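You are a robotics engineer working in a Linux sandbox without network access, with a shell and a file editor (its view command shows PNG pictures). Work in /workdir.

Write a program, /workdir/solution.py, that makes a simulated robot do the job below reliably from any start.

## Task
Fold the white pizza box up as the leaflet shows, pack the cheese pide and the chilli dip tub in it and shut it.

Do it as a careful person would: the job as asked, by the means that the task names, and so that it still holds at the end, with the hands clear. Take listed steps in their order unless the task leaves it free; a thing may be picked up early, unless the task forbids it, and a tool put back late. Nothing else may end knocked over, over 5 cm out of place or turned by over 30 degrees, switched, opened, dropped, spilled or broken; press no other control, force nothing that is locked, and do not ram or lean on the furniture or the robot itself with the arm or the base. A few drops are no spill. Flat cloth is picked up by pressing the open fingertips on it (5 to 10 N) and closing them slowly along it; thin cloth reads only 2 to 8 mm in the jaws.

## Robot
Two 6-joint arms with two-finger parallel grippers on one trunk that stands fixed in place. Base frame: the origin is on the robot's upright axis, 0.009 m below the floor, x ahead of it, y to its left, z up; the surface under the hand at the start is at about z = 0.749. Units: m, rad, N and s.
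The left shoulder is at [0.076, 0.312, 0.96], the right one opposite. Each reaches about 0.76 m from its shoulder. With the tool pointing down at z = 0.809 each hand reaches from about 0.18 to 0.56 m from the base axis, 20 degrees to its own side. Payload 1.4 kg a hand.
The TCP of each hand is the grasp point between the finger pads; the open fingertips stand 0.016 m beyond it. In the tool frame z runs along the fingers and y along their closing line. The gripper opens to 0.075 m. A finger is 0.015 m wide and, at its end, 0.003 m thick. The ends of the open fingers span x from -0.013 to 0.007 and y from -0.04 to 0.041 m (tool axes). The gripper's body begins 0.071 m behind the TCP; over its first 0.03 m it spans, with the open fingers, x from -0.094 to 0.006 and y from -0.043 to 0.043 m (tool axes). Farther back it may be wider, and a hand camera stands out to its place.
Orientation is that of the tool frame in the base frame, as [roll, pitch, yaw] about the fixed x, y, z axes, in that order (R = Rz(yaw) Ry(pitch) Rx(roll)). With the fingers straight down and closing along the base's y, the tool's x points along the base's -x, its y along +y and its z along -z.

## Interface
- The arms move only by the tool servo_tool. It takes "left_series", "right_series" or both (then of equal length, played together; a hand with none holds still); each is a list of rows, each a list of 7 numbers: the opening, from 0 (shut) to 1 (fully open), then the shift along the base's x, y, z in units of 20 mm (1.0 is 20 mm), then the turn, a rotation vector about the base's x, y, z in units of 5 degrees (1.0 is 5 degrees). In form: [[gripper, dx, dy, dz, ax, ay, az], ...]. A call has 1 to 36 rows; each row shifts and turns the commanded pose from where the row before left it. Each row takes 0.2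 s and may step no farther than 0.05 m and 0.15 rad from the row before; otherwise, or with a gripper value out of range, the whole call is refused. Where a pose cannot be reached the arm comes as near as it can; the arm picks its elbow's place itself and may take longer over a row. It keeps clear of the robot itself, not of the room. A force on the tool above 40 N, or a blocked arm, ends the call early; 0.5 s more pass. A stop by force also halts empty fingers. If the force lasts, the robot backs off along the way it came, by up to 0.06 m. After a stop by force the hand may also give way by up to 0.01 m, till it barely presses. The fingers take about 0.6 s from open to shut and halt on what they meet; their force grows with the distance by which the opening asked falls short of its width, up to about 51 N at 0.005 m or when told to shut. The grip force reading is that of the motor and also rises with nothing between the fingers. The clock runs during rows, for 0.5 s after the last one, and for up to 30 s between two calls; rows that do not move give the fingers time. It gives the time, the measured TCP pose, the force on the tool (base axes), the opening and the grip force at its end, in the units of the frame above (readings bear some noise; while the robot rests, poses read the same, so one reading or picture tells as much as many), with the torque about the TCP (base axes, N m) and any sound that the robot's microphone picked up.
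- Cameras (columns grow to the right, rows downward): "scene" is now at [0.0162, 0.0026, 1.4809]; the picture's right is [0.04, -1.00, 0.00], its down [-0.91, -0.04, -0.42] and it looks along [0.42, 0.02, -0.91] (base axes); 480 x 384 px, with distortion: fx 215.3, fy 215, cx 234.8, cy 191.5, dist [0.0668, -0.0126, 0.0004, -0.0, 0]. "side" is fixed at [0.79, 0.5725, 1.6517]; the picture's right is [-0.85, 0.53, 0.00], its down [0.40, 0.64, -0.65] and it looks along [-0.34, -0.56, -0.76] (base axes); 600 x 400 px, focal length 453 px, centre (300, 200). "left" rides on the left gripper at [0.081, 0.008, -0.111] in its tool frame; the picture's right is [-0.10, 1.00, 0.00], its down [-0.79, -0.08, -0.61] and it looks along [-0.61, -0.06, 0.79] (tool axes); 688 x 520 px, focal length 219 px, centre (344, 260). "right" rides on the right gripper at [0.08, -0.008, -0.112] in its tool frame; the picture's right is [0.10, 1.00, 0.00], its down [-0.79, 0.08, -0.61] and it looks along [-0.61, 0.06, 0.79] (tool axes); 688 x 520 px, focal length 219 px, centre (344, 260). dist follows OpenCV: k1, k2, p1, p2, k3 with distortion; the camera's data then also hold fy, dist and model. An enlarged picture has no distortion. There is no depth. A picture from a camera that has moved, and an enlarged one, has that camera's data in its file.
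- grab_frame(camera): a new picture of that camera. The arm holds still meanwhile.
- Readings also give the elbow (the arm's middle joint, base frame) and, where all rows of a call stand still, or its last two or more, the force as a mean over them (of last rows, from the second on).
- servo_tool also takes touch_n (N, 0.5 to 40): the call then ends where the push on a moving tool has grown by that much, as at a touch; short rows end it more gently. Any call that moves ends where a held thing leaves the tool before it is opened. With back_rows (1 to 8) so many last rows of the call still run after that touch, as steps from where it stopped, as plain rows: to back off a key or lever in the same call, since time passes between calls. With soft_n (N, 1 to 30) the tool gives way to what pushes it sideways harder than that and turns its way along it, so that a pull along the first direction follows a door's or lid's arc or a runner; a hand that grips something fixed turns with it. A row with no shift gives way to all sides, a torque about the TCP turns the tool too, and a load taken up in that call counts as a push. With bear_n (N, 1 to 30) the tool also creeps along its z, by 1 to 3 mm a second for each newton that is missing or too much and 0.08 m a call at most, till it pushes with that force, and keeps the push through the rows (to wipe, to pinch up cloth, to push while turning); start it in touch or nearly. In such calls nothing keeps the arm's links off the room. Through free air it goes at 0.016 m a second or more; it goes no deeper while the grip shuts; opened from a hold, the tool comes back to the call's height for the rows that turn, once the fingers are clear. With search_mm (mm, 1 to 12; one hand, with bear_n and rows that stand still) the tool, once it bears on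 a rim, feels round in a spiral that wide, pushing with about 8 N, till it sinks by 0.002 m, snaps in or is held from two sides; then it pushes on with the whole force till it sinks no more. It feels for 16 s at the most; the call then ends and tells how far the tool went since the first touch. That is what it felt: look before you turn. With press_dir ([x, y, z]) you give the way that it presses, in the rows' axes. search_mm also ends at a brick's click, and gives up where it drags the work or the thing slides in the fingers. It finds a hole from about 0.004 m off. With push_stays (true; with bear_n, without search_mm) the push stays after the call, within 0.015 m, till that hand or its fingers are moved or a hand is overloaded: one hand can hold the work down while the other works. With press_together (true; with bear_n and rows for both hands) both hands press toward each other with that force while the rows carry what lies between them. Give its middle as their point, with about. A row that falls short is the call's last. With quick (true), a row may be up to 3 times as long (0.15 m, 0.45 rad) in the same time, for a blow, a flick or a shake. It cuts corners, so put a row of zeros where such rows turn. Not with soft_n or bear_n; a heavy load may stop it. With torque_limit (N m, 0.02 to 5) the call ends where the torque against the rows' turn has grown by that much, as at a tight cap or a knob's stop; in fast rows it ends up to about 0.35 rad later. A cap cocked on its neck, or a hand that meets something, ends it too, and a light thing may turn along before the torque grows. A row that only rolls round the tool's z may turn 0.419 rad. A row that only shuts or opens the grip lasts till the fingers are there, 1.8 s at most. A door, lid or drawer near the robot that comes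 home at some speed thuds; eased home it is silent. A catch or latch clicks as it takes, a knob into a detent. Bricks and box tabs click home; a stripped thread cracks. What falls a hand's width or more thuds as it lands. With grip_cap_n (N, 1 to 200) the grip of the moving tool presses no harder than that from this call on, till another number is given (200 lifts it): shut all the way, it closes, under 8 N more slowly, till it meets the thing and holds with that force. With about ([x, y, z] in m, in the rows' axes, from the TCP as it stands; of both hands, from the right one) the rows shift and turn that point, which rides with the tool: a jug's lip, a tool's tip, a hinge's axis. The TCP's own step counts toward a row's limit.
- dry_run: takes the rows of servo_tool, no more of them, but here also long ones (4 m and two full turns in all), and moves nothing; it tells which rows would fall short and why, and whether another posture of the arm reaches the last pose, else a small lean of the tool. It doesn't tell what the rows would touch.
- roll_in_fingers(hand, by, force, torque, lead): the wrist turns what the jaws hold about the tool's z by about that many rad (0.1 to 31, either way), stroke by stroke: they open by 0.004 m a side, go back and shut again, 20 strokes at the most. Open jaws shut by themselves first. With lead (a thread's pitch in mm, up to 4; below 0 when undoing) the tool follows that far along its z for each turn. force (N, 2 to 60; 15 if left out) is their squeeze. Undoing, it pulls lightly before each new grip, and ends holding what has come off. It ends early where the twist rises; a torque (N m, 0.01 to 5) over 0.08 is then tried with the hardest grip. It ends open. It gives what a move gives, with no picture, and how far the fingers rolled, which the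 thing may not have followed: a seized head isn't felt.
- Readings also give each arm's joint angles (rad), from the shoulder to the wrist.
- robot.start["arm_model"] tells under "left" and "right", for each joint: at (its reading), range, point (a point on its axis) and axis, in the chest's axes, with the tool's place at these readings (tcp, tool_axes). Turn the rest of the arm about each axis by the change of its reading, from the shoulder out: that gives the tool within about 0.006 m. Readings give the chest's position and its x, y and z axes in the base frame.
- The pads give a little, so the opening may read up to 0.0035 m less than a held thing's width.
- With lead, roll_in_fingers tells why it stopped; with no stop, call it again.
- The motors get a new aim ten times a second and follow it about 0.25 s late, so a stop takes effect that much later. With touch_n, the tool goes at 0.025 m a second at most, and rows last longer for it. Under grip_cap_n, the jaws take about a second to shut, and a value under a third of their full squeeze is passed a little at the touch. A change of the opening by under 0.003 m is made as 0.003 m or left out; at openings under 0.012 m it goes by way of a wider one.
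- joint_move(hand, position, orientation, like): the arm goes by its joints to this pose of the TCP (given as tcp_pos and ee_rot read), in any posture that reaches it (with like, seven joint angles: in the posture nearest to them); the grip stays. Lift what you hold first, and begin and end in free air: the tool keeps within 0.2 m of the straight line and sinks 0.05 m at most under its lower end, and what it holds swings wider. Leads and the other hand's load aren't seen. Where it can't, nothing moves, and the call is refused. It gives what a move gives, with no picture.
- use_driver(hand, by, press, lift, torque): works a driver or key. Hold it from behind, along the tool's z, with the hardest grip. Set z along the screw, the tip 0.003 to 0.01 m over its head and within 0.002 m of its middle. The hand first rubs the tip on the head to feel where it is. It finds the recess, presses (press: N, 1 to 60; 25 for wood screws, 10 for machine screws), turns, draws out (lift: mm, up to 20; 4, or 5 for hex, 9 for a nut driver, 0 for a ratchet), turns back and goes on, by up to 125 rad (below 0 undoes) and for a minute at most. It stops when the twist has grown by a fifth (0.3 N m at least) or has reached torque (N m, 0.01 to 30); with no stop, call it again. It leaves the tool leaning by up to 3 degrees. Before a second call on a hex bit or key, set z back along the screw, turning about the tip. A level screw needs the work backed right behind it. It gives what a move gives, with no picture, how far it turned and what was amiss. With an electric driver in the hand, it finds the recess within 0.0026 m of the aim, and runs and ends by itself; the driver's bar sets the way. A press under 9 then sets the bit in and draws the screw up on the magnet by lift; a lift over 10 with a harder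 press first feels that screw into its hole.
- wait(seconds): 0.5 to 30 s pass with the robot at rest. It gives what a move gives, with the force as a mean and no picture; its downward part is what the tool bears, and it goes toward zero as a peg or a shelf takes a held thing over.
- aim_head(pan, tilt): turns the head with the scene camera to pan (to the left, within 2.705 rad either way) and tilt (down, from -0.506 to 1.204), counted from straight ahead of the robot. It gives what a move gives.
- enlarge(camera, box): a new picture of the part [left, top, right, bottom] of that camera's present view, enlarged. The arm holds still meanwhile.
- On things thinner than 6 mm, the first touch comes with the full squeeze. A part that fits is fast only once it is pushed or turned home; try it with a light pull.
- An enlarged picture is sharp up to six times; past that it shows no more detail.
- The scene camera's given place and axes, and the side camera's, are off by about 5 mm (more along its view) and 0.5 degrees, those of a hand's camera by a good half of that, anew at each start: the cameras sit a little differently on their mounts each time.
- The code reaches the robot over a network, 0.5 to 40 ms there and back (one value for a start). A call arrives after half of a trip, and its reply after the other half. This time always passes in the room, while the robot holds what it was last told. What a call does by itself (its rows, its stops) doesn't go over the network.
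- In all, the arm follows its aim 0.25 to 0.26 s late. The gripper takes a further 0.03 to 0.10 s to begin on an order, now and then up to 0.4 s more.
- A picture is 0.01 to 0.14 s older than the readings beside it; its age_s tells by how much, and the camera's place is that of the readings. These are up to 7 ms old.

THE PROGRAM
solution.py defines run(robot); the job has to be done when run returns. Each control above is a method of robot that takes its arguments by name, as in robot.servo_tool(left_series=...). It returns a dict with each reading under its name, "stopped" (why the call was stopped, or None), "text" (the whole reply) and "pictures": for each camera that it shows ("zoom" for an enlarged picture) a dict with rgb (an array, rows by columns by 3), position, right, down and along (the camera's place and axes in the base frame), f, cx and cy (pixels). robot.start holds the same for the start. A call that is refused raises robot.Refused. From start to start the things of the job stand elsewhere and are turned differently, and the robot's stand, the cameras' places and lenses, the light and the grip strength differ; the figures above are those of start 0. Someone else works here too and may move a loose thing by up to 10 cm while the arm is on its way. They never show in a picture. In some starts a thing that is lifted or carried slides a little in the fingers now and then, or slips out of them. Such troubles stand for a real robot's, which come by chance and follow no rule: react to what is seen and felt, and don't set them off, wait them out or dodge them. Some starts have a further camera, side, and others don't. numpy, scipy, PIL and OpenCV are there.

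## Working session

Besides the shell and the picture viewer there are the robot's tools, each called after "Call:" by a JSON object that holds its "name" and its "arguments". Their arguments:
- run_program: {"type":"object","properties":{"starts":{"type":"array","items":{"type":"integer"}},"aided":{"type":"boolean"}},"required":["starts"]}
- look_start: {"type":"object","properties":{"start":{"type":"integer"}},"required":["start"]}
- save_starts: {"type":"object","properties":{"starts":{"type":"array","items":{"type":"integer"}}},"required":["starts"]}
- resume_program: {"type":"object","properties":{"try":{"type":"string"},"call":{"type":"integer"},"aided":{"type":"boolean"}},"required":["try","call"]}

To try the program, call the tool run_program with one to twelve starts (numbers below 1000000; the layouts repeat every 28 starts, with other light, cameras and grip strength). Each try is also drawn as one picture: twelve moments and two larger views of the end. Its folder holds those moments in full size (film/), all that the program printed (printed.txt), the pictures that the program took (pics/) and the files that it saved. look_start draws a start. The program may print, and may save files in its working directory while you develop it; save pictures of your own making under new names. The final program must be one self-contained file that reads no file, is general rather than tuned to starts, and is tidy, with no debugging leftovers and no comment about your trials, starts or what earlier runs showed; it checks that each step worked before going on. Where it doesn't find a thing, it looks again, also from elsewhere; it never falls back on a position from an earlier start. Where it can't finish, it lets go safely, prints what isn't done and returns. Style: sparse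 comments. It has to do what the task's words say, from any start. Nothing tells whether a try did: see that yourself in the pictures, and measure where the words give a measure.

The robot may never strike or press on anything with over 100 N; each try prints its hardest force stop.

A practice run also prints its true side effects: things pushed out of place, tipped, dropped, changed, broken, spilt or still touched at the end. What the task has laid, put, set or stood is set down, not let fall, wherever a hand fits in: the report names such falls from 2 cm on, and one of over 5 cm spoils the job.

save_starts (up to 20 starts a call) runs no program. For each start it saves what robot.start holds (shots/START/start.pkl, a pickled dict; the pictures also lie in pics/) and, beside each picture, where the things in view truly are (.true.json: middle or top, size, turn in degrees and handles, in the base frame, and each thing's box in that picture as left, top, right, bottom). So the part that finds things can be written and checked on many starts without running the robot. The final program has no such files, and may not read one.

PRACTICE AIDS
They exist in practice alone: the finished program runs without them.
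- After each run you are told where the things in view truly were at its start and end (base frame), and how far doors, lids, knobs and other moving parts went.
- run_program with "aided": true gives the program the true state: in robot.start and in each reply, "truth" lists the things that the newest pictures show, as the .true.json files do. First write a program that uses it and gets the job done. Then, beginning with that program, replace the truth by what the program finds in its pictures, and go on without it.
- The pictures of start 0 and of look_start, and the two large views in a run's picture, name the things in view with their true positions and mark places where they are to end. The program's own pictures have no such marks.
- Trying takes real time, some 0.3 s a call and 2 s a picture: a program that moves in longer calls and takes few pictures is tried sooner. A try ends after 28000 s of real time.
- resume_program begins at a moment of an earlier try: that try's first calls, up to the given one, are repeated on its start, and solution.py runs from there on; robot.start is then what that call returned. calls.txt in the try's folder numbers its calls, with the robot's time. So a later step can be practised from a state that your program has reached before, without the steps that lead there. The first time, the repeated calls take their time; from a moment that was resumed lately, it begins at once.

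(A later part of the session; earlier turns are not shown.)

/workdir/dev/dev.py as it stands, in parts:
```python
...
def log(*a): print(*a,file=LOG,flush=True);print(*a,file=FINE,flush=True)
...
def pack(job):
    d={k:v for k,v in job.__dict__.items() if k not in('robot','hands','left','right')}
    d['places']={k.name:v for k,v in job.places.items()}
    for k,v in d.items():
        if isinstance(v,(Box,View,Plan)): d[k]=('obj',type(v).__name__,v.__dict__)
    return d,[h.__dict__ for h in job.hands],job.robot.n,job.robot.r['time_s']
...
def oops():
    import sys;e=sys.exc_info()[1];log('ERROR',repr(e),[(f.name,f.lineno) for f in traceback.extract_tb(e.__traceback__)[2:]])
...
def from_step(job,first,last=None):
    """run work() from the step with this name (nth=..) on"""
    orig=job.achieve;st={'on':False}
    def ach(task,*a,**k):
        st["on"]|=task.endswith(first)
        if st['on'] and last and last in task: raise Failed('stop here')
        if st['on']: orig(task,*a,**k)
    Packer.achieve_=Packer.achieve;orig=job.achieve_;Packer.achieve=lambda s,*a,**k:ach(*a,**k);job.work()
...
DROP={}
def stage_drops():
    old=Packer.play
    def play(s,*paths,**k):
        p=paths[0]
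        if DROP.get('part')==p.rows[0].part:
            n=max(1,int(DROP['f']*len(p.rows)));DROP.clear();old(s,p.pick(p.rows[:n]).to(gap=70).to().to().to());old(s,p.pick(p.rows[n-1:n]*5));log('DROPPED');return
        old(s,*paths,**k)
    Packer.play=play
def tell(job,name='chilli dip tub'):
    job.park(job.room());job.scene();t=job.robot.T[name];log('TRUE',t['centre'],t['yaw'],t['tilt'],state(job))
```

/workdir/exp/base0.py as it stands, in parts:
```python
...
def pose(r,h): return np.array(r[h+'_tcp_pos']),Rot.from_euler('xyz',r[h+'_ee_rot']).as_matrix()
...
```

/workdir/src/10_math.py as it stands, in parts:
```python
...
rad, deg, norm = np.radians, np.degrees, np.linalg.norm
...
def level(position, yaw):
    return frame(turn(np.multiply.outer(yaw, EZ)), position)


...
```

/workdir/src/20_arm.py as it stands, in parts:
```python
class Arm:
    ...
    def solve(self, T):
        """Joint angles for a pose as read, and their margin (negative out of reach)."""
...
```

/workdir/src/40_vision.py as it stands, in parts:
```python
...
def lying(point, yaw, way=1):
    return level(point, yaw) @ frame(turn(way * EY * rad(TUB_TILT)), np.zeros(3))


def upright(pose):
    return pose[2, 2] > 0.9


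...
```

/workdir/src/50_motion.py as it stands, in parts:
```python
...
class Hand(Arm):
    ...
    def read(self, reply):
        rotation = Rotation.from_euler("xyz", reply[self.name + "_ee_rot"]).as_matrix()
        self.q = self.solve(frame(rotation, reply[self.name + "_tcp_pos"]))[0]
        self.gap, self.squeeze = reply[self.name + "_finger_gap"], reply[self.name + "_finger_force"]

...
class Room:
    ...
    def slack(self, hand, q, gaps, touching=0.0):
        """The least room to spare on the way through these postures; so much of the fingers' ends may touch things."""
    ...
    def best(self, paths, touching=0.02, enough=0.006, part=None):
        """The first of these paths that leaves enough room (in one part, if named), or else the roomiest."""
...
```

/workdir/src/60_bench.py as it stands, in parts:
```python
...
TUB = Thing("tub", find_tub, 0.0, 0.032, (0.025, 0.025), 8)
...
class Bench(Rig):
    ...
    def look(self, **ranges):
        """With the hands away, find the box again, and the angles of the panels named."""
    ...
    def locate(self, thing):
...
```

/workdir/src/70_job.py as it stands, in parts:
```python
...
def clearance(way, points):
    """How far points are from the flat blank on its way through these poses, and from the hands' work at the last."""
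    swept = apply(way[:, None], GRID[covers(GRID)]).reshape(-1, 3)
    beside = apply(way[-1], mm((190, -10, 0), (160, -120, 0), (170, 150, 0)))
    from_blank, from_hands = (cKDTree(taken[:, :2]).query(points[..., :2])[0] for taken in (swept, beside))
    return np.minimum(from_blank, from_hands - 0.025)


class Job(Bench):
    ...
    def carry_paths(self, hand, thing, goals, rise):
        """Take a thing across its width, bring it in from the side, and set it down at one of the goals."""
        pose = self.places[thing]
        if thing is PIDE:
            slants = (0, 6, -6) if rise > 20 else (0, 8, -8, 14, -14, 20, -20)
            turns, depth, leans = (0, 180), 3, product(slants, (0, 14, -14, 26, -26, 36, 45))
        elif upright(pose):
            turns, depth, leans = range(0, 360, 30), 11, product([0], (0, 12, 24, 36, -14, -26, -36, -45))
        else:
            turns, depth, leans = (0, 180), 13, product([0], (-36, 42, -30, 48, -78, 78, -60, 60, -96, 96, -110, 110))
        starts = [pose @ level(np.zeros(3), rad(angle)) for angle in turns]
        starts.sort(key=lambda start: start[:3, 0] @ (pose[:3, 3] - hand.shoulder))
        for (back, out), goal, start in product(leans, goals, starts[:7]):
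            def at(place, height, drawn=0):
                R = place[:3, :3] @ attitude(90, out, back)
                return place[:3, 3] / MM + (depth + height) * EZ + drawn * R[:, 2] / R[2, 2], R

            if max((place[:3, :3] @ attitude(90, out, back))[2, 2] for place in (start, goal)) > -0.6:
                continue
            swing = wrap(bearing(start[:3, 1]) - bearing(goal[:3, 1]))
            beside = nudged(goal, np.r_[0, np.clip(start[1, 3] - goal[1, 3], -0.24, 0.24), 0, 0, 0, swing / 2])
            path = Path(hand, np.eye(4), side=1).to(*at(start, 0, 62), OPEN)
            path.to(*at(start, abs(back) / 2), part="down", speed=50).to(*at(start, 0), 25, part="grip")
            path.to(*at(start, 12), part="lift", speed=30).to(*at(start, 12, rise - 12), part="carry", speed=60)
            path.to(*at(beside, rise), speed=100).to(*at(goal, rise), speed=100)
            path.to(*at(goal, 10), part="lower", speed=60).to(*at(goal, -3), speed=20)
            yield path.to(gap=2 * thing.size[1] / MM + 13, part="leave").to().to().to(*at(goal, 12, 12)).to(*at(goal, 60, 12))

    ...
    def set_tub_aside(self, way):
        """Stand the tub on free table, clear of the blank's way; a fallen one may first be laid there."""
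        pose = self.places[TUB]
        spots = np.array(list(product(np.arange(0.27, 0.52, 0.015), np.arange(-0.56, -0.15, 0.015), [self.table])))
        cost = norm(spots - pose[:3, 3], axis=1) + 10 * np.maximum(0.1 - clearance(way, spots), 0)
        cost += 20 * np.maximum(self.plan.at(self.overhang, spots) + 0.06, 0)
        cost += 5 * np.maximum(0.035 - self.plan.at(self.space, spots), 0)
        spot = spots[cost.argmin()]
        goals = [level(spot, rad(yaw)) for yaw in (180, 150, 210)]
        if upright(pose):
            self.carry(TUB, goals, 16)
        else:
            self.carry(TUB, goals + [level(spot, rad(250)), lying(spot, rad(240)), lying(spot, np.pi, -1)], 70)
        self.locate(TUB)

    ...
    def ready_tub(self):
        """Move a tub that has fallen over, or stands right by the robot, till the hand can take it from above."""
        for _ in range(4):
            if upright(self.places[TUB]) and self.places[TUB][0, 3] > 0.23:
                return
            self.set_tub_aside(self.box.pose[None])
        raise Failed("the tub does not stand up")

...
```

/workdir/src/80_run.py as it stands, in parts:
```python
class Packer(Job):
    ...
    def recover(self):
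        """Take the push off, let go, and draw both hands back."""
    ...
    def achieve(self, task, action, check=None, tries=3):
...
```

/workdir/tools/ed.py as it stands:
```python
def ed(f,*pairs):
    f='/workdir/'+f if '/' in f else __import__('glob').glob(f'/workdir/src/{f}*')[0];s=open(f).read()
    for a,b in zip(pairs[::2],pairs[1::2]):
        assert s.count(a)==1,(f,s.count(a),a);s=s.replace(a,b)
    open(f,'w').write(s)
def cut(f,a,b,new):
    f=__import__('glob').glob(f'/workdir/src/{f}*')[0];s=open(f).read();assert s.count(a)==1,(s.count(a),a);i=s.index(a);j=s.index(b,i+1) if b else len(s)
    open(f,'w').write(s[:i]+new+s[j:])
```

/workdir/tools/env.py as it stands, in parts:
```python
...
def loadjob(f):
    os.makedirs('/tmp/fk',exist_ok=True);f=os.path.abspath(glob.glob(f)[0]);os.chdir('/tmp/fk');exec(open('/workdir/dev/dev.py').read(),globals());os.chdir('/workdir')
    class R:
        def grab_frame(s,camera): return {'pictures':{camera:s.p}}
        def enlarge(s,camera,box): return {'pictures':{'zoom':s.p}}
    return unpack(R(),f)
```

```bash
cd /workdir; cat runs/119_start375/log.txt | grep -v '^     [lr]\.' | cut -c1-150| tail -70
```

```text
     tub fit 1.88 1358 [(1358, 0, 0)]
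   found tub [ 408. -287.] 0 [ 3. -2.] -164.0 0
    plan right 6 #21
     tub fit 1.89 1125 [(1125, 0, 0)]
   found tub [ 406. -285.] 0 [ 2. -0.] -164.0 0
   take 47.6 5.2
DROPPED
ERROR Failed('the tub is not in the fingers') [('carry', 1345)]
TRUE [0.407, -0.19, 0.76] -150.0 0 
#### drop 0.8
   look 440 236/292 [379.  -1.] -91 [ 4. -1.] front=90/89? rim=90/87? inner=90 back=34/36? lid=17/13? flap=76/76? RS=89/90? RF=93/90? RB=90/90? RW=88/
     tub fit 1.89 1380 [(1380, 0, 0)]
   found tub [ 410. -190.] 0 [ 3. -1.] -150.0 0
    plan right 6 #21
     tub fit 1.89 1136 [(1136, 0, 0)]
   found tub [ 408. -190.] 0 [ 1. -1.] -150.0 0
   take 47.2 9.4
DROPPED
ERROR Failed('the tub is not in the fingers') [('carry', 1345)]
TRUE [0.415, -0.144, 0.766] -177.0 78 
   look 456 234/292 [379.  -1.] -91 [ 4. -1.] front=90/89? rim=90/87? inner=90/92? back=34/36? lid=17/13? flap=76/76? RS=89/90? RF=93/90? RB=90/90? RW
     tub fit 0.91 309 [(1253, 78, 276)]
   found tub [ 419. -146.] -84 [ 4. -2.] -177.0 78
    plan right 26 #4
     tub fit 1.21 460 [(2486, 78, 282)]
   found tub [ 414. -137.] -78 [-1.  7.] -177.0 78
   take 46.3 6.4
     tub fit 0.4 -536 [(1040, 78, 234)]
   found tub [ 454. -300.] -126 [ 3. -0.] 139.0 78
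    plan right 33 #4
     tub fit 1.18 -101 [(2135, 78, 234)]
   found tub [ 459. -291.] -126 [7. 9.] 139.0 78
   take 45.5 8.6
     tub fit 0.45 -534 [(1133, 78, 240)]
   found tub [ 448. -315.] -120 [ 2. -1.] 147.0 79
    plan right 33 #4
     tub fit 1.16 -136 [(2180, 78, 246)]
   found tub [ 450. -306.] -114 [5. 8.] 147.0 79
   take 46.1 9.8
     tub fit 0.45 -528 [(1104, 78, 240)]
   found tub [ 452. -328.] -120 [ 4. -2.] 143.0 79
    plan right 6 #3
     tub fit 1.17 -98 [(2166, 78, 240)]
   found tub [ 452. -318.] -120 [4. 8.] 143.0 79
   take 46.6 7.7
     tub fit 1.9 1292 [(1292, 0, 0)]
   found tub [ 454. -330.] 0 [ 4. -1.] 147.0 0
ERROR Failed('the tub does not stand up') [('pack', 1398), ('ready_tub', 1389)]
   look 514 235/292 [379.  -1.] -91 [ 4. -1.] front=90/89? rim=90/87? inner=90/92? back=34/36? lid=17/13? flap=76/76? RS=89/90? RF=93/90? RB=90/90? RW
AGAIN pack the tub
   look 515 238/292 [379.  -1.] -91 [ 4. -1.] front=90/89? rim=90/87? inner=90/92? back=34/36? lid=17/13? flap=76/76? RS=89/90? RF=93/90? RB=90/90? RW
     tub fit 1.9 1307 [(1307, 0, 0)]
   found tub [ 454. -330.] 0 [ 4. -1.] 147.0 0
    plan right 6 #21
     tub fit 1.91 1133 [(1133, 0, 0)]
   found tub [ 452. -329.] 0 [2. 1.] 147.0 0
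   take 46.6 6.7
   look 529 236/292 [380.  -1.] -90 [ 5. -1.] front=90/89? rim=90/87? inner=90/92? back=34/36? lid=17/13? flap=76/76? RS=89/90? RF=93/90? RB=90/86? RW
     tub fit 1.73 1872 [(1872, 0, 0)]
   found tub [412. -73.] 0 [ 4. -1.] 165.0 0
== CP 531 pack the tub t 1153 real 220
   look 532 245/292 [380.  -1.] -90 [ 5. -1.] front=90/89? rim=90/87? inner=90/92? back=34/36? lid=17/13? flap=76/76? RS=89/90? RF=93/90? RB=90/86? RW
   look 533 235/292 [380.  -1.] -91 [ 5. -1.] front=90/89? rim=90/87? inner=90/92? back=34/36? lid=17/13? flap=76/76? RS=89/90? RF=93/90? RB=90/86? RW
    plan right 22 #1
    plan left 13 #1
    sight left 254 256 1.8
   shut? 1.0
    dark 4
== CP 549 shut the box t 1204 real 304
TRUE [0.404, -0.074, 0.763] 162.0 0 
```

```bash
cd /workdir; python3 - <<'E'
exec(open('tools/ed.py').read())
ed('70',"""        cost = norm(spots - pose[:3, 3], axis=1) + 10 * np.maximum(0.1 - clearance(way, spots), 0)
""","""        cost = norm(spots - pose[:3, 3], axis=1) + 10 * np.maximum((0.1 if upright(pose) else 0.14) - clearance(way, spots), 0)
""")
E
tools/build <<'E'
FROM='112_start375/cp407'
def script(job,resumed):
    stage_drops()
    for f in (0.9,0.86,0.93):
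        DROP.update(part='carry',f=f);log('#### drop',f)
        try: job.pack(TUB)
        except Failed: oops();job.recover()
        tell(job)
        DROP.clear()
        job.achieve('ready',lambda _:(job.look(),job.locate(TUB),job.ready_tub()))
        tell(job)
    from_step(job,'pack the tub')
    tell(job)
E
```

```text
(no output)
```

Call:
{"name": "resume_program", "arguments": {"try": "112_start375", "call": 407, "aided": true}}

```text
start 375: the program ran to its end; ended at 1395 s after 272 calls; force stops 0; side effects: none; picture: runs/120_start375/film.png
truly, at the start (base frame, m): white pizza box middle [0.381, -0.014, 0.746], turned -75.0 degrees; cheese pide middle [0.431, 0.243, 0.761], turned 15.0 degrees; white pizza box inside top [0.382, -0.013, 0.747], turned -75.0 degrees; chilli dip tub middle [0.248, -0.238, 0.76], turned -171.0 degrees; white pizza box inner wall middle [0.24, -0.05, 0.746], turned to -0.0 degrees (shut 90.0, open 0.0); white pizza box wall top middle [0.264, -0.044, 0.746], turned to -0.0 degrees (shut 90.0, open 0.0); white pizza box front wall middle [0.289, -0.037, 0.746], turned to -0.0 degrees (shut 90.0, open 0.0); white pizza box right front ear middle [0.323, -0.178, 0.746], turned to -0.0 degrees (shut 90.0, open 0.0); white pizza box right side middle [0.417, -0.153, 0.746], turned to 0.0 degrees (shut 90.0, open 0.0); white pizza box left front ear middle [0.251, 0.101, 0.746], turned to -0.0 degrees (shut 90.0, open 0.0); pide board middle [0.431, 0.243, 0.747], turned -73.0 degrees; white pizza box back wall middle [0.472, 0.01, 0.746], turned to -0.0 degrees (shut 90.0, open 0.0); white pizza box left side middle [0.344, 0.126, 0.746], turned to 0.0 degrees (shut 90.0, open 0.0);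 white pizza box right back ear middle [0.507, -0.13, 0.746], turned to 0.0 degrees (shut 90.0, open 0.0); white pizza box left back ear middle [0.435, 0.149, 0.746], turned to 0.0 degrees (shut 90.0, open 0.0); white pizza box lid middle [0.558, 0.032, 0.746], turned to -0.0 degrees (shut 90.0, open 0.0)
truly, at the end (base frame, m): white pizza box middle [0.375, 0.0, 0.746], turned -91.0 degrees; cheese pide middle [0.374, 0.011, 0.758], turned -98.0 degrees; white pizza box inside top [0.377, 0.0, 0.747], turned -91.0 degrees; chilli dip tub middle [0.446, -0.331, 0.766], turned 111.0 degrees; pide board middle [0.431, 0.243, 0.747], turned -73.0 degrees
truly, parts that move: white pizza box inner wall turns from 90 (shut) to 0 (open) degrees: -0 at the start, -0 to 92.3 on the way, 92.3 at the end; white pizza box wall top turns from 90 (shut) to 0 (open) degrees: -0 at the start, -0 to 86.8 on the way, 86.8 at the end; white pizza box front wall turns from 90 (shut) to 0 (open) degrees: -0 at the start, -0 to 89.4 on the way, 89.4 at the end; white pizza box right front ear turns from 90 (shut) to 0 (open) degrees: -0 at the start, -0 to -0 on the way, -0 at the end; white pizza box right side turns from 90 (shut) to 0 (open) degrees: 0 at the start, 0 to 90.3 on the way, 90.2 at the end; white pizza box left front ear turns from 90 (shut) to 0 (open) degrees: -0 at the start, -0 to -0 on the way, -0 at the end; white pizza box back wall turns from 90 (shut) to 0 (open) degrees: -0 at the start, -0 to 36.3 on the way, 35.7 at the end; white pizza box left side turns from 90 (shut) to 0 (open) degrees: 0 at the start, 0 to 89.3 on the way, 89.3 at the end
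Trouble (ready): the tub does not stand up
Trouble (ready): the tub does not stand up
Trouble (ready): the tub does not stand up
```

```bash
cd /workdir; cat runs/120_start375/log.txt | grep -v '^     [lr]\.' | grep -v '  look'| cut -c1-150| tail -80
```

```text
   take 46.6 8.9
     tub fit 0.69 -521 [(1063, 78, 6)]
   found tub [ 457. -336.] 6 [5. 0.] 107.0 79
    plan right 46 #21
     tub fit 0.64 -65 [(1087, 78, 0)]
   found tub [ 457. -336.] 0 [5. 0.] 107.0 79
   take 46.6 8.4
     tub fit 0.68 -497 [(1071, 78, 6)]
   found tub [ 452. -336.] 6 [5. 0.] 107.0 79
    plan right 46 #21
     tub fit 0.62 -65 [(1098, 78, 0)]
   found tub [ 452. -338.] 0 [ 5. -2.] 107.0 79
   take 46.4 10.2
     tub fit 0.67 -524 [(1043, 78, 6)]
   found tub [ 452. -336.] 6 [6. 0.] 105.0 79
    plan right 46 #21
     tub fit 0.65 -73 [(1026, 78, 0)]
   found tub [ 452. -334.] 0 [6. 2.] 105.0 79
   take 46.7 9.3
     tub fit 0.69 -515 [(1032, 78, 6)]
   found tub [ 449. -336.] 6 [ 4. -1.] 107.0 79
ERROR Failed('the tub does not stand up') [('ready_tub', 1389)]
AGAIN ready
     tub fit 0.69 -508 [(1035, 78, 6)]
   found tub [ 450. -336.] 6 [ 6. -1.] 107.0 79
    plan right 46 #21
     tub fit 0.61 -26 [(1101, 78, 0)]
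   found tub [ 449. -336.] 0 [ 4. -1.] 107.0 79
   take 46.7 8.2
     tub fit 0.69 -511 [(1033, 78, 6)]
   found tub [ 452. -336.] 6 [ 6. -1.] 107.0 79
    plan right 46 #21
     tub fit 0.63 -26 [(1078, 78, 0)]
   found tub [ 450. -334.] 0 [4. 1.] 107.0 79
   take 46.6 9.3
     tub fit 0.68 -507 [(1077, 78, 6)]
   found tub [ 450. -334.] 6 [5. 1.] 109.0 79
    plan right 46 #21
     tub fit 0.65 -43 [(1058, 78, 0)]
   found tub [ 450. -334.] 0 [5. 1.] 109.0 79
   take 46.6 8.9
     tub fit 0.68 -514 [(1093, 78, 6)]
   found tub [ 452. -334.] 6 [ 5. -1.] 109.0 79
    plan right 46 #21
     tub fit 0.61 -59 [(1113, 78, 0)]
   found tub [ 452. -334.] 0 [ 5. -1.] 109.0 79
   take 46.6 8.5
     tub fit 0.69 -508 [(1100, 78, 6)]
   found tub [ 452. -336.] 6 [ 5. -2.] 111.0 79
ERROR Failed('the tub does not stand up') [('ready_tub', 1389)]
AGAIN ready
     tub fit 0.7 -521 [(1093, 78, 6)]
   found tub [ 452. -336.] 6 [ 5. -2.] 111.0 79
    plan right 46 #21
     tub fit 0.65 -32 [(1076, 78, 6)]
   found tub [ 452. -332.] 6 [5. 3.] 111.0 79
   take 46.8 8.8
     tub fit 0.68 -502 [(1064, 78, 6)]
   found tub [ 450. -334.] 6 [ 5. -1.] 107.0 79
    plan right 46 #21
     tub fit 0.64 -96 [(1059, 78, 0)]
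   found tub [ 450. -334.] 0 [ 5. -1.] 107.0 79
   take 46.6 10.2
     tub fit 0.69 -513 [(1075, 78, 6)]
   found tub [ 450. -334.] 6 [ 6. -2.] 109.0 79
    plan right 46 #21
     tub fit 0.65 -26 [(1066, 78, 0)]
   found tub [ 450. -332.] 0 [6. 0.] 109.0 79
   take 46.6 7.5
     tub fit 0.7 -502 [(1106, 78, 12)]
   found tub [ 449. -333.] 12 [5. 0.] 113.0 79
    plan right 46 #21
     tub fit 0.64 -25 [(1063, 78, 6)]
   found tub [ 449. -333.] 6 [5. 0.] 113.0 79
   take 46.6 8.7
     tub fit 0.7 -503 [(1091, 78, 6)]
   found tub [ 450. -332.] 6 [ 5. -1.] 111.0 79
ERROR Failed('the tub does not stand up') [('ready_tub', 1389)]
AGAIN ready
ERROR Failed('it did not work in 3 tries') [('achieve', 1857)]
```

```bash
cd /workdir; cat runs/120_start375/log.txt | grep -v '^     [lr]\.' | grep -v '  look'| cut -c1-150| head -30; cat src/50_motion.py; cat tools/env.py; grep -n "def attitude" -A8 src/*
```

```text
resume /workdir/runs/112_start375/cp407_922.pkl
#### drop 0.9
     tub fit 1.9 1436 [(1436, 0, 0)]
   found tub [ 272. -352.] 0 [ 4. -2.] 159.0 0
    plan right 6 #24
     tub fit 1.88 1143 [(1143, 0, 0)]
   found tub [ 272. -350.] 0 [ 4. -1.] 159.0 0
   take 46.8 8.4
DROPPED
ERROR Failed('the tub is not in the fingers') [('carry', 1345)]
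TRUE [0.452, -0.145, 0.766] -162.0 78 
     tub fit 0.71 230 [(1292, 78, 294)]
   found tub [ 456. -146.] -66 [ 4. -1.] -162.0 78
    plan right 13 #5
     tub fit 0.91 549 [(1005, 78, 294)]
   found tub [ 454. -145.] -66 [3. 0.] -162.0 78
   take 46.7 9.6
     tub fit 1.89 1285 [(1285, 0, 0)]
   found tub [ 454. -338.] 0 [ 4. -2.] -125.0 0
== CP 439 ready t 981 real 62
TRUE [0.451, -0.337, 0.76] -125.0 0 
#### drop 0.86
     tub fit 1.89 1285 [(1285, 0, 0)]
   found tub [ 454. -338.] 0 [ 4. -2.] -125.0 0
    plan right 6 #21
     tub fit 1.85 1089 [(1089, 0, 0)]
   found tub [ 453. -337.] 0 [2. 0.] -125.0 0
   take 46.6 11.0
DROPPED
ERROR Failed('the tub is not in the fingers') [('carry', 1345)]
OPEN = 75
FINGERTIP = 0.016
STIFFNESS = np.array([80, 80, 80, 10, 10, 10.0])
FLEX = 0.001 * np.array([1, 1, 1.5, 9, 13, 13])
Row = namedtuple("Row", "part point rotation gap force edge")


def attitude(spin=0, out=0, back=0, yaw=0):
    """The right hand's rotation: fingers down, camera to the front; spun, leant to the front and outward, yawed."""
    down = np.array([[0, -1, 0], [-1, 0, 0], [0, 0, -1.0]])
    return turn(EZ * rad(yaw)) @ turn(EY * rad(out)) @ turn(EX * rad(back)) @ turn(EZ * rad(spin)) @ down


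class Path:
    """The way of a fingertip (finger 1 or -1) or of the middle between both (0), in mm from an origin.

    It is written for the box's right side and mirrored for its left."""

    def __init__(self, hand, origin, finger=0, side=None, rows=()):
        self.hand, self.origin, self.finger, self.side = hand, origin, finger, side or hand.side
        self.rows, self.axes = list(rows), origin[:3, :3] * [self.side, 1, 1]

    def to(self, point=None, rotation=None, gap=None, force=None, edge=None, part=None, speed=80):
        goal = Row(part, point, rotation, gap, force, edge)
        last = self.rows[-1] if self.rows else Row("start", point, rotation, gap, (0, 0, 0), edge or 0)
        goal = Row(*(a if b is None else b for a, b in zip(last, goal)))
        spin = rotvec(goal.rotation @ last.rotation.T)
        way = max(norm(np.subtract(goal.point, last.point)), 100 * norm(spin), abs(goal.gap - last.gap) / 2)
        count = int(np.ceil(max(way / (0.2 * speed), norm(np.subtract(goal.force, last.force)) / 5, 1)))
        for t in np.arange(1, count + 1) / count:
            point, gap, force, edge = (np.multiply(last[i], 1 - t) + np.multiply(goal[i], t) for i in (1, 3, 4, 5))
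            self.rows.append(Row(goal.part, point, turn(t * spin) @ last.rotation, gap, force, edge))
        return self

    def pick(self, rows):
        return Path(self.hand, self.origin, self.finger, self.side, rows)

    def __getitem__(self, part):
        return self.pick([row for row in self.rows if row.part == part])

    def undoing(self, *parts):
        return self.pick([row for row in self.rows[::-1] if row.part in parts])

    def solve(self):
        """For each row: joint angles, their offsets that give the force, the opening, and the margin of reach."""
        _, points, rotations, gaps, forces, edges = map(np.array, zip(*self.rows))
        points = self.origin[:3, 3] + MM * points @ self.axes.T
        rotations = self.axes @ rotations * [1, self.side, 1]
        tips = np.c_[MM * edges, -self.side * self.finger * MM * gaps / 2, np.full(len(gaps), FINGERTIP)]
        q, margin = self.hand.joints_for(frame(rotations, points) @ frame(np.eye(3), -tips))
        tool, pivots, joint_axes = self.hand.chain(q)
        push = dot(np.cross(joint_axes, apply(tool, tips)[:, None] - pivots), (forces @ self.axes.T)[:, None])
        push *= 1 / STIFFNESS + FLEX
        return q, push, MM * gaps, np.minimum(margin, self.hand.solve(self.hand.chain(q + push)[0])[1])


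class Hand(Arm):
    """An arm with its present readings and orders."""

    def __init__(self, start, name):
        super().__init__(start, name)
        self.read(start)
        self.aim, self.opening, self.trim = self.q, self.gap, np.zeros(6)
        self.astray, self.gains = False, (1, 1, 1)
        self.mount = inverse(self.chain(self.q)[0]) @ View(start["pictures"][name]).given
        self.home = self.solve(frame(attitude(-90 - 50 * self.side), self.shoulder + mm(150, -210 * self.side, 20)))[0]

    def read(self, reply):
        rotation = Rotation.from_euler("xyz", reply[self.name + "_ee_rot"]).as_matrix()
        self.q = self.solve(frame(rotation, reply[self.name + "_tcp_pos"]))[0]
        self.gap, self.squeeze = reply[self.name + "_finger_gap"], reply[self.name + "_finger_force"]

    def bent(self):
        return self.q - FLEX * STIFFNESS * (self.aim - self.q)

    def pose(self):
        return self.true_pose(self.bent())

    def tip(self):
        return apply(self.pose(), FINGERTIP * EZ)

    def force(self):
        """The push of the fingertips, from how far each joint trails its aim."""
        tool, pivots, axes = self.chain(self.q)
        friction = np.array([0.7, 1.2, 1.2, 0.12, 0.1, 0.06])
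        levers = np.cross(axes, apply(tool, FINGERTIP * EZ) - pivots) / friction[:, None]
        return np.linalg.lstsq(levers, STIFFNESS * (self.aim - self.q) / friction, rcond=None)[0]

    def check_card(self):
        if self.gap < 0.0008:
            raise Failed("the card is not in the %s hand" % self.name)

    def rows_to(self, aims, gaps):
        poses = self.chain(np.r_[[self.aim], aims])[0]
        steps = difference(poses[1:], poses[:-1]) / np.repeat([0.02, rad(5)], 3)
        return np.c_[np.clip(gaps / (MM * OPEN), 0, 1), steps]


def off_trunk(hand, q, gaps):
    """How far the arm keeps from the plate that it stands on, both truly and as its motors read it."""
    centres, radii, _ = hand.balls(q, gaps)
    as_read = apply((hand.chain(q)[0] @ inverse(hand.true_pose(q)))[:, None], centres)
    beyond = np.maximum(np.r_[centres + mm(12, 0, 0), as_read] - hand.shoulder - mm(90, 0, -75), 0)
    return np.hypot(beyond[..., 0], beyond[..., 2]) - radii - 0.016


class Room:
    """What the arms have to keep clear of."""

    def __init__(self, table, points, arms=()):
        self.table, self.tree = table, cKDTree(points)
        self.arms = [(cKDTree(c[:, r == size].reshape(-1, 3)), size) for c, r, _ in arms for size in np.unique(r)]

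    def slack(self, hand, q, gaps, touching=0.0):
        """The least room to spare on the way through these postures; so much of the fingers' ends may touch things."""
        states = np.c_[q, gaps]
        way = np.r_[0, np.cumsum(norm(np.diff(states, axis=0) * [0.45, 0.35, 0.3, 0.2, 0.15, 0.1, 0.5], axis=1) + 1e-6)]
        states = between(states, way, np.r_[way[::-2], np.arange(0, way[-1], 0.015)])
        q, gaps = states[:, :6], states[:, 6]
        centres, radii, heights = hand.balls(q, gaps)
        body = heights > touching
        near = np.minimum(self.tree.query(centres[:, body], distance_upper_bound=0.07)[0], centres[:, body, 2] - self.table)
        slacks = [near - radii[body] - 0.002, off_trunk(hand, q, gaps)]
        slacks += [tree.query(centres, distance_upper_bound=0.1)[0] - radii - size - 0.024 for tree, size in self.arms]
        return min(s.min() for s in slacks)

    def best(self, paths, touching=0.02, enough=0.006, part=None):
        """The first of these paths that leaves enough room (in one part, if named), or else the roomiest."""
        best, most = None, -0.003
        paths = numbered(paths)  #dev
        for path in paths:
            q, push, gaps, margin = (path[part] if part else path).solve()
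            slack = 0.1 * (margin.min() - 0.06)
            if slack > most:
                slack = min(slack, off_trunk(path.hand, q + push, gaps).min(), self.slack(path.hand, q, gaps, touching))
            if slack > most:
                best, most = path, slack
            if slack >= enough:
                break
        if best is None:
            why(self, touching)  #dev
            raise Failed("no way for the hand within reach")
        log("    plan", best.hand.name, round(most * 1000), "#%d" % best.number)  #dev
        return best


def sweep(path):
    q, push, gaps, _ = path.pick(path.rows[::-2]).solve()
    return path.hand.balls(np.r_[q, q + push], np.r_[gaps, gaps])


def padded(rows, count):
    return rows[np.minimum(np.arange(count), len(rows) - 1)]


class Rig:
    """Moves both arms."""

    def __init__(self, robot):
        self.robot = robot
        self.left, self.right = self.hands = [Hand(robot.start, name) for name in ("left", "right")]
        self.clicks = 0

    def other(self, hand):
        return self.left if hand is self.right else self.right

    def call(self, tool, **arguments):
        reply = getattr(self.robot, tool)(**arguments)
        for hand in self.hands:
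            hand.read(reply)
        self.clicks += "".join(re.findall(r"heard:.*", reply["text"])).count("click")
        return reply

    def send(self, orders, **options):
        """Play joint aims and openings, given for each hand that moves."""
        count = max(len(aims) for aims, _ in orders.values())
        orders = {hand: np.c_[np.r_[[hand.aim], padded(aims, count)], np.r_[hand.opening, padded(gaps, count)]]
                  for hand, (aims, gaps) in orders.items()}
        rows = np.array([hand.rows_to(o[1:, :6], o[1:, 6]) for hand, o in orders.items()])
        splits = 1 + np.maximum(norm(rows[..., 1:4], axis=-1) / 2.3, norm(rows[..., 4:], axis=-1) / 1.6).max(0) // 1
        times = np.concatenate([i + np.arange(1, n + 1) / n for i, n in enumerate(splits)])
        for chunk in np.array_split(times, -(-len(times) // 36)):
            parts = {hand: between(o, range(count + 1), chunk) for hand, o in orders.items()}
            series = {hand.name + "_series": hand.rows_to(p[:, :6], p[:, 6]).tolist() for hand, p in parts.items()}
            reply = self.call("servo_tool", **series, **options)
            for hand, part in parts.items():
                hand.aim, hand.opening = part[-1, :6], part[-1, 6]
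            if reply["stopped"] or "out of reach" in reply["text"]:
                rest = {hand: (np.array([hand.aim]), np.array([hand.opening])) for hand in self.hands}
                for hand in self.hands if reply["stopped"] else parts:
                    hand.aim = hand.q
                slip = re.search(r"row (\d+).*held thing left", reply["stopped"] or "")
                if not slip:
                    for hand in parts:
                        hand.trim, hand.astray = np.zeros(6), True
                    raise Failed("the arm stopped short: %s" % (reply["stopped"] or "out of reach"))
                first = int(np.ceil(chunk[min(int(slip[1]), len(chunk)) - 1]))
                return self.send({**rest, **{hand: (o[first:, :6], o[first:, 6]) for hand, o in orders.items()}})

    def play(self, *paths, leeway=0.022, **options):
        """Play paths together, and check that the hands get there; they may trail where they fold or drag."""
        orders, goals = {}, {}
        for path in paths:
            hand, (q, push, gaps, _) = path.hand, path.solve()
            orders[hand] = (q + push + np.outer(0.5 ** np.arange(1, len(q) + 1), hand.trim), gaps)
            goals[path], hand.trim = apply(hand.true_pose(q[-1]), FINGERTIP * EZ), np.zeros(6)
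        self.send(orders, **options)
        trace(self, paths)  #dev
        for path, goal in goals.items():
            if norm(path.hand.tip() - goal) > (0.05 if path.rows[-1].part in ("fold", "drag") else leeway):
                raise Failed("the %s hand is held up" % path.hand.name)

    def clamp(self, hand, thickness):
        """Pinch card with the whole force; fingers that halt short of its thickness open a little and shut again."""
        for attempt in range(8):
            for gap in [hand.gap + 0.004, 0] if attempt else [0]:
                self.send({hand: (np.array([hand.aim]), np.array([gap]))}, grip_cap_n=200)
            log("     clamp", hand.squeeze, hand.gap, state(self))  #dev
            if hand.squeeze > 36 - 2 * attempt and hand.gap < thickness:
                break
        hand.check_card()

    def follow(self, path, most):
        """Play row by row, pushing harder (up to so many newtons) while the hand lags. Tells if it got to the end."""
        hand, (q, push, gaps, _) = path.hand, path.solve()
        i = stalls = extra = 0
        while i < len(q) and stalls < 8:
            force = path.axes @ path.rows[i].force
            extra = np.clip(extra, -norm(force), most - norm(force))
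            hand.trim = push[i] * extra / norm(force)
            self.send({hand: (np.clip([q[i] + push[i] + hand.trim], *(hand.limits + [0.02, -0.02]).T), gaps[[i]])})
            trace(self, [path], i)  #dev
            lag = (apply(hand.true_pose(q[i]), FINGERTIP * EZ) - hand.tip()) @ unit(force) / MM
            extra += np.clip((0.35 + 0.15 * stalls) * lag, -3, 3)
            i, stalls = (i + 1, 0) if lag < (1.5 if i < len(q) - 1 else 0.8) else (i, stalls + 1)
        trace(self, [path])  #dev
        return i >= len(q) - 1

    def route(self, hand, goal, gap, room):
        """Joint aims from where the hand is to a posture, over the things in the room."""
        def raised(q, rise, retreat):
            T = hand.chain(q)[0]
            inward = unit((hand.shoulder - T[:3, 3]) * [1, 1, 0])
            for back in np.arange(retreat, 0.2, 0.02):
                via, margin = hand.solve(nudged(T, np.r_[rise * EZ + back * inward, 0, 0, 0]))
                if rise and margin > 0.04:
                    return via
            return q

        best, most = None, -np.inf
        for rise, retreat in product((0, 0.04, 0.08, 0.13, 0.2), (0, 0.06)):
            ends = [q if norm(q - hand.home) < 0.1 else raised(q, rise, retreat) for q in (hand.aim, goal)]
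            corners = [hand.aim, *ends, goal]
            legs = [np.linspace(a, b, 1 + int(np.ceil(abs((b - a) * [12, 12, 12, 9, 9, 7.5]).max())))[1:]
                    for a, b in zip(corners, corners[1:])]
            aims = np.vstack(legs + [goal])
            slack = room.slack(hand, aims, np.full(len(aims), max(gap, hand.opening)))
            if slack > most + 0.002:
                best, most = aims, slack
            if slack > 0.012:
                break
        return best

    def travel(self, room, *paths, **options):
        """Bring each hand to where its path starts."""
        orders = {}
        for path in paths:
            q, _, gaps, _ = path["start"].solve()
            aims = self.route(path.hand, q[0], gaps[0], room)
            orders[path.hand] = (aims, np.linspace(path.hand.opening, gaps[0], len(aims) + 1)[1:])
        self.send(orders, **options)

    def park(self, room, *hands):
        away = [hand for hand in hands or self.hands if norm(hand.aim - hand.home) > 0.01]
        if away:
            self.send({hand: (self.route(hand, hand.home, 0, room), np.array([hand.opening])) for hand in away})
        for hand in away:
            if hand.astray:
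                T = hand.chain(hand.home)[0]
                self.call("joint_move", hand=hand.name, position=T[:3, 3].tolist(),
                          orientation=Rotation.from_matrix(T[:3, :3]).as_euler("xyz").tolist())
                hand.astray = False


import pickle,json,glob,time,sys,os
for f in sorted(glob.glob('/workdir/src/*.py')): exec(compile(open(f).read(),f,'exec'))
np.set_printoptions(precision=2,suppress=True,linewidth=170)
def truth(s):
    T={}
    for f in glob.glob(f'/workdir/shots/{s}/pics/*.true.json'):
        for t in json.load(open(f))['things']: T[t['name']]=t
    return T
def start(s): return pickle.load(open(f'/workdir/shots/{s}/start.pkl','rb'))
def pic(f):
    p=json.load(open(f[:-4]+'.json'));p['rgb']=cv2.imread(f)[...,::-1].copy();return p
def draw(view,box,k=2):
    im=cv2.resize((view.rgb-8).clip(0,255).astype(np.uint8),None,fx=k,fy=k)
    for u in view.project(box.outline(view.eye)[1])*k: cv2.circle(im,tuple(int(x) for x in u),1,(255,0,0),-1)
    return im
def save(ims,cols=2,f='/workdir/pics/m0.png'):
    h=max(i.shape[0] for i in ims);w=max(i.shape[1] for i in ims);M=np.zeros((h*-(-len(ims)//cols),w*cols,3),np.uint8)
    for k,i in enumerate(ims): M[k//cols*h:,k%cols*w:][:i.shape[0],:i.shape[1]]=i
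    cv2.imwrite(f,M[...,::-1])
def loadjob(f):
    os.makedirs('/tmp/fk',exist_ok=True);f=os.path.abspath(glob.glob(f)[0]);os.chdir('/tmp/fk');exec(open('/workdir/dev/dev.py').read(),globals());os.chdir('/workdir')
    class R:
        def grab_frame(s,camera): return {'pictures':{camera:s.p}}
        def enlarge(s,camera,box): return {'pictures':{'zoom':s.p}}
    return unpack(R(),f)
src/50_motion.py:8:def attitude(spin=0, out=0, back=0, yaw=0):
src/50_motion.py-9-    """The right hand's rotation: fingers down, camera to the front; spun, leant to the front and outward, yawed."""
src/50_motion.py-10-    down = np.array([[0, -1, 0], [-1, 0, 0], [0, 0, -1.0]])
src/50_motion.py-11-    return turn(EZ * rad(yaw)) @ turn(EY * rad(out)) @ turn(EX * rad(back)) @ turn(EZ * rad(spin)) @ down
src/50_motion.py-12-
src/50_motion.py-13-
src/50_motion.py-14-class Path:
src/50_motion.py-15-    """The way of a fingertip (finger 1 or -1) or of the middle between both (0), in mm from an origin.
src/50_motion.py-16-
```

```bash
cd /workdir; cat runs/120_start375/log.txt | grep -v '^     [lr]\.' | grep -v '  look'| cut -c1-150| sed -n 30,50p; ls runs/120_start375/*.pkl | grep cp; ls exp | tail -20
```

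```text
ERROR Failed('the tub is not in the fingers') [('carry', 1345)]
TRUE [0.396, -0.147, 0.766] -56.0 78 
     tub fit 0.85 133 [(1160, 78, 270)]
   found tub [ 400. -148.] -90 [ 4. -1.] -56.0 78
    plan right 31 #4
     tub fit 1.13 250 [(2405, 78, 264)]
   found tub [ 398. -138.] -96 [3. 8.] -56.0 78
   take 45.7 8.3
     tub fit 0.43 -536 [(1240, 78, 246)]
   found tub [ 448. -343.] -114 [ 3. -1.] -71.0 79
    plan right 10 #3
     tub fit 1.08 -116 [(2183, 78, 252)]
   found tub [ 449. -334.] -108 [4. 8.] -71.0 79
   take 45.8 8.7
     tub fit 1.85 1232 [(1232, 0, 0)]
   found tub [ 452. -348.] 0 [ 3. -1.] -102.0 0
== CP 485 ready t 1074 real 151
TRUE [0.449, -0.347, 0.76] -102.0 0 
#### drop 0.93
     tub fit 1.85 1198 [(1198, 0, 0)]
   found tub [ 452. -348.] 0 [ 3. -1.] -102.0 0
runs/120_start375/cp439_981.pkl
runs/120_start375/cp485_1074.pkl
base0.py
base1.py
cal13.pkl
cal19.pkl
cal22.pkl
fit0.py
fit13.pkl
fit19.pkl
fit22.pkl
kin.py
moved.py
rig1.py
shape0.py
t_col.py
t_look.py
t_look2.py
tubdet.py
tubmap.py
tubmap2.py
```

```bash
cd /workdir; cat runs/120_start375/log.txt | grep -v '^     [lr]\.' | grep -v '  look'| cut -c1-150| sed -n 51,72p; cat exp/tubmap2.py; nproc
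```

```text
    plan right 6 #21
     tub fit 1.88 1029 [(1029, 0, 0)]
   found tub [ 452. -345.] 0 [3. 2.] -102.0 0
   take 46.6 10.5
DROPPED
ERROR Failed('the tub is not in the fingers') [('carry', 1345)]
TRUE [0.383, -0.1, 0.769] -170.0 79 
     tub fit 0.81 505 [(1617, 78, 84)]
   found tub [ 387. -100.] 84 [ 4. -1.] -170.0 79
    plan right 7 #21
     tub fit 1.14 999 [(1134, 78, 84)]
   found tub [386. -98.] 84 [3. 3.] -170.0 79
   take 46.6 8.9
     tub fit 0.69 -521 [(1063, 78, 6)]
   found tub [ 457. -336.] 6 [5. 0.] 107.0 79
    plan right 46 #21
     tub fit 0.64 -65 [(1087, 78, 0)]
   found tub [ 457. -336.] 0 [5. 0.] 107.0 79
   take 46.6 8.4
     tub fit 0.68 -497 [(1071, 78, 6)]
   found tub [ 452. -336.] 6 [5. 0.] 107.0 79
    plan right 46 #21
exec(open('/workdir/tools/env.py').read())
from multiprocessing import Pool
job=loadjob('runs/104_start366/cp420_*.pkl')
def one(p):
    job.places[TUB]=level(np.r_[p,job.table],0.)
    goals=[level(np.array([0.28,min(p[1],-.26),job.table]),rad(i)) for i in (180,150,210)]
    try:
        room=job.room(without=['tub'])
        path=room.best(job.carry_paths(job.right,TUB,goals,16),touching=0.034,enough=0.003)
        q,push,g,m=path.solve();R=path.rows[0].rotation
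        return '%3d/%3d/%4d'%(round(1000*min(room.slack(job.right,q,g,0.034),0.1*(m.min()-.06))),round(-deg(np.arcsin(R[2,0]))),round(deg(bearing(R[:,0]))))
    except Failed: return '           X'
xs=np.arange(0.15,0.235,0.01);ys=np.arange(-0.15,-0.56,-0.08)
with Pool(os.cpu_count()) as P: R=P.map(one,list(product(xs,ys)))
print('     ',*['%12d'%round(y*100) for y in ys])
for i,x in enumerate(xs): print('%.2f '%x,*R[i*len(ys):(i+1)*len(ys)])
for h in job.hands:
    room=job.room();p=room.best(Path(h,level((job.table+.032)*EZ,rad(-90))).to((330,270,210),attitude(0,0,b),OPEN) for b in (0,15,30));print(p.number,p.solve()[3])
for x,y in ((70, 24), (70, 30), (-70, 26), (70, -24), (-70, -24)):
  for h,tp in ((job.right,(0.35,-0.3)),(job.left,(0.35,0.3))):
    job.places[TUB]=level(np.r_[tp,job.table],0.);out=[]
    for i in (20,180,40,60,0):
        room=job.room(without=['tub'])
        try:
            path=room.best(job.carry_paths(h,TUB,[job.box.pose@level(mm(x,y,3),rad(np.sign(x)*i-90))],80),touching=0.034,enough=0.003);q,push,g,m=path.solve();out.append((i,path.number,round(1000*room.slack(h,q,g,.034))))
        except Failed: out.append((i,'X'))
    print(x,y,h.name,out)
2
```

```bash
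cd /workdir; cat > exp/tubmap3.py <<'E'
exec(open('/workdir/tools/env.py').read())
from multiprocessing import Pool
job=loadjob('runs/120_start375/cp485_*.pkl')
why=lambda *a:None
def one(p):
    x,y,yaw=p;spot=np.array([x,y,job.table])
    job.places[TUB]=lying(spot,rad(yaw))
    goals=[level(spot,rad(i)) for i in (180,150,210,250)]
    try:
        room=job.room(without=['tub'])
        path=room.best(job.carry_paths(job.right,TUB,goals,70),touching=0.034,enough=0.003)
        q,push,g,m=path.solve()
        return '%4d'%(round(1000*min(room.slack(job.right,q,g,0.034),0.1*(m.min()-.06))))
    except Failed: return '   .'
xs=np.arange(0.3,0.55,0.04);ys=(-.3,-.35,-.42);yaws=range(0,360,20)
with Pool(2) as P: R=np.array(P.map(one,list(product(xs,ys,yaws)))).reshape(len(xs),len(ys),-1)
print('           ',*['%4d'%y for y in yaws])
for j,y in enumerate(ys):
  for i,x in enumerate(xs): print('%.2f %.2f '%(x,y),*R[i,j])
E
time python3 exp/tubmap3.py
```

```text
               0   20   40   60   80  100  120  140  160  180  200  220  240  260  280  300  320  340
0.30 -0.30     .    6    8   13   13    4    .    .    .    .    .    .    7    .    .    .    .    .
0.34 -0.30    -2    1    6   11   11   11   11   -1    .    .    .    0   10    0    0    0   -1    1
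0.38 -0.30     .    .   -3    9   13   13   13    0    .    .    .   19   13   13   13    9   -2    .
0.42 -0.30     .    .    .    3    8   13   13    .    .    .   -1    8   13   13   13    3    .    .
0.46 -0.30     .    .    .    .   -1   14   13    .    .    .    .    .   13   13    8    .    .    .
0.50 -0.30     .    .    .    .    4    3   13    .    .    .    .    .   13   13    4    .    .    .
0.54 -0.30     .    .    .    .    .    7    6    .    .    .    .    .   13   13    .    .    .    .
0.30 -0.35     .    3    5    5    1    6    .    .    .    .    .    .    1    .    .    .    .    .
0.34 -0.35     .    4    3   11   11   11   10    .    .    .    .    1    6    1    1    1   -1    .
0.38 -0.35     .    .    4   13   13   13   13   -1    .    .    .   10   10   13   13    6    .    .
0.42 -0.35     .    .    .   13   13   13   10    .    .    .    6    7   10   13    6    .    .    .
0.46 -0.35     .    .    .    .   13   13    6    .    .    .    .    1    7   13    6    .    .    .
0.50 -0.35     .    .    .    .    6   13    3    .    .    .    .    .   13   13    .    .    .    .
0.54 -0.35     .    .    .    .    .   13    1    .    .    .    .    .   13   10    .    .    .    .
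0.30 -0.42     .    .    .    .    2    5    .    .    .    .    .    .    .    .    .    .    .    .
0.34 -0.42     .    3    9    9    9    6    8    .    .    .    .    0    0    0    0    .    .    .
0.38 -0.42     .    .   11   13   13   13    .   -1    .    .    .   10    6   13    9    .    .    .
0.42 -0.42     .    .    .   12   13   13    .    .    .    0   13   10   10   13    .    .    .    .
0.46 -0.42     .    .    .    8   13   13    .    .    .    .    .   13   10    8    .    .    .    .
0.50 -0.42     .    .    .    .   13   13    .    .    .    .    .    9   13    7    .    .    .    .
0.54 -0.42     .    .    .    .   11   13    .    .    .    .    .    3   13    .    .    .    .    .
real	0m21.076s
user	0m40.272s
sys	0m0.431s
```

```bash
cd /workdir; cat > exp/tubmap4.py <<'E'
exec(open('/workdir/tools/env.py').read())
from multiprocessing import Pool
job=loadjob('runs/120_start375/cp485_*.pkl')
why=lambda *a:None
def one(p):
    (x,y),yaw=p;spot=np.array([np.clip(x,.36,.5),min(y,-.335),job.table])
    job.places[TUB]=lying(np.array([x,y,job.table]),rad(yaw));out=''
    for tag,goals in zip('Uabcd',([level(spot,rad(i)) for i in (180,150,210,250)],[lying(spot,rad(260))],[lying(spot,rad(280),-1)],[lying(spot,rad(100))],[lying(spot,rad(80),-1)])):
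      try:
        room=job.room(without=['tub'])
        path=room.best(job.carry_paths(job.right,TUB,goals,70),touching=0.034,enough=0.003)
        out+=tag
      except Failed: pass
    return '%-5s'%(out or '.')
P0=[(.28,-.3),(.36,-.3),(.45,-.33),(.52,-.3),(.33,-.2),(.41,-.2),(.41,-.15),(.35,-.15),(.385,-.098),(.4,-.06)];yaws=range(0,360,20)
with Pool(2) as P: R=np.array(P.map(one,list(product(P0,yaws)))).reshape(len(P0),-1)
print('           ',*['%-5d'%y for y in yaws])
for j,y in enumerate(P0): print('%.2f %.2f '%y,*R[j])
E
time python3 exp/tubmap4.py
```

```text
            0     20    40    60    80    100   120   140   160   180   200   220   240   260   280   300   320   340  
0.28 -0.30  Ubd   Ubd   Ubd   Ubcd  Uabcd Uabc  abc   ac    ac    ac    ac    ac    acd   Uacd  Uabd  Uabd  Ubd   Ubd  
0.36 -0.30  bd    bd    Ubd   Ubcd  Uabcd Uabc  Uabc  ac    ac    ac    ac    Uac   Uacd  Uacd  Uabd  Uabd  Ubd   bd   
0.45 -0.33  bd    bd    bd    bcd   Uabcd Uabc  Uabc  ac    ac    ac    ac    Uac   Uacd  Uacd  Uabd  abd   bd    bd   
0.52 -0.30  bd    bd    bd    bcd   abcd  Uabc  Uabc  ac    ac    ac    ac    ac    Uacd  Uacd  abd   abd   bd    bd   
0.33 -0.20  Ubd   bd    bd    bd    abcd  abc   abc   abc   ac    ac    ac    ac    Uac   Uacd  Uabd  Uabd  Uabd  Ubd  
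0.41 -0.20  bd    bd    bd    bd    abcd  abc   abc   abc   ac    ac    ac    ac    Uac   Uacd  Uabd  Uabd  abd   bd   
0.41 -0.15  bd    bd    bd    bd    abcd  abc   abc   abc   ac    ac    ac    ac    ac    Uacd  Uabd  Uabd  Uabd  bd   
0.35 -0.15  bd    bd    bd    bd    abcd  abc   abc   abc   ac    ac    ac    ac    Uac   Uacd  Uabd  Uabd  Uabd  bd   
0.39 -0.10  bd    bd    bd    bd    bd    abc   abc   abc   ac    ac    ac    ac    ac    ac    abd   Uabd  abd   bd   
0.40 -0.06  bd    bd    bd    bd    bd    abc   abc   abc   abc   ac    ac    ac    ac    ac    abd   abd   abd   abd  
real	0m25.601s
user	0m48.714s
sys	0m0.419s
```

```bash
cd /workdir; python3 - <<'E'
exec(open('tools/ed.py').read())
ed('70',"""        for (back, out), goal, start in product(leans, goals, starts[:7]):
""","""        for (back, out), goal, start in sorted(product(leans, goals, starts[:7]), key=lambda way: not upright(way[1])):
""","""lying(spot, rad(240)), lying(spot, np.pi, -1)], 70)""","""lying(spot, rad(260)), lying(spot, rad(280), -1)], 70)""",
"""        cost = norm(spots - pose[:3, 3], axis=1) + 10 * np.maximum((0.1 if upright(pose) else 0.14) - clearance(way, spots), 0)
""","""        room = 0.1 if upright(pose) else 0.13
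        cost = norm(spots - pose[:3, 3], axis=1) + 10 * np.maximum(room - clearance(way, spots), 0)
""")
E
tools/build <<'E'
FROM='112_start375/cp407'
def script(job,resumed):
    stage_drops()
    for f in (0.93,0.83,0.97,0.88):
        DROP.update(part='carry',f=f);log('#### drop',f)
        try: job.pack(TUB)
        except Failed: oops();job.recover()
        tell(job)
        DROP.clear()
        job.achieve('ready',lambda _:(job.look(),job.locate(TUB),job.ready_tub()))
        tell(job)
    from_step(job,'pack the tub')
    tell(job)
E
```

```text
(no output)
```

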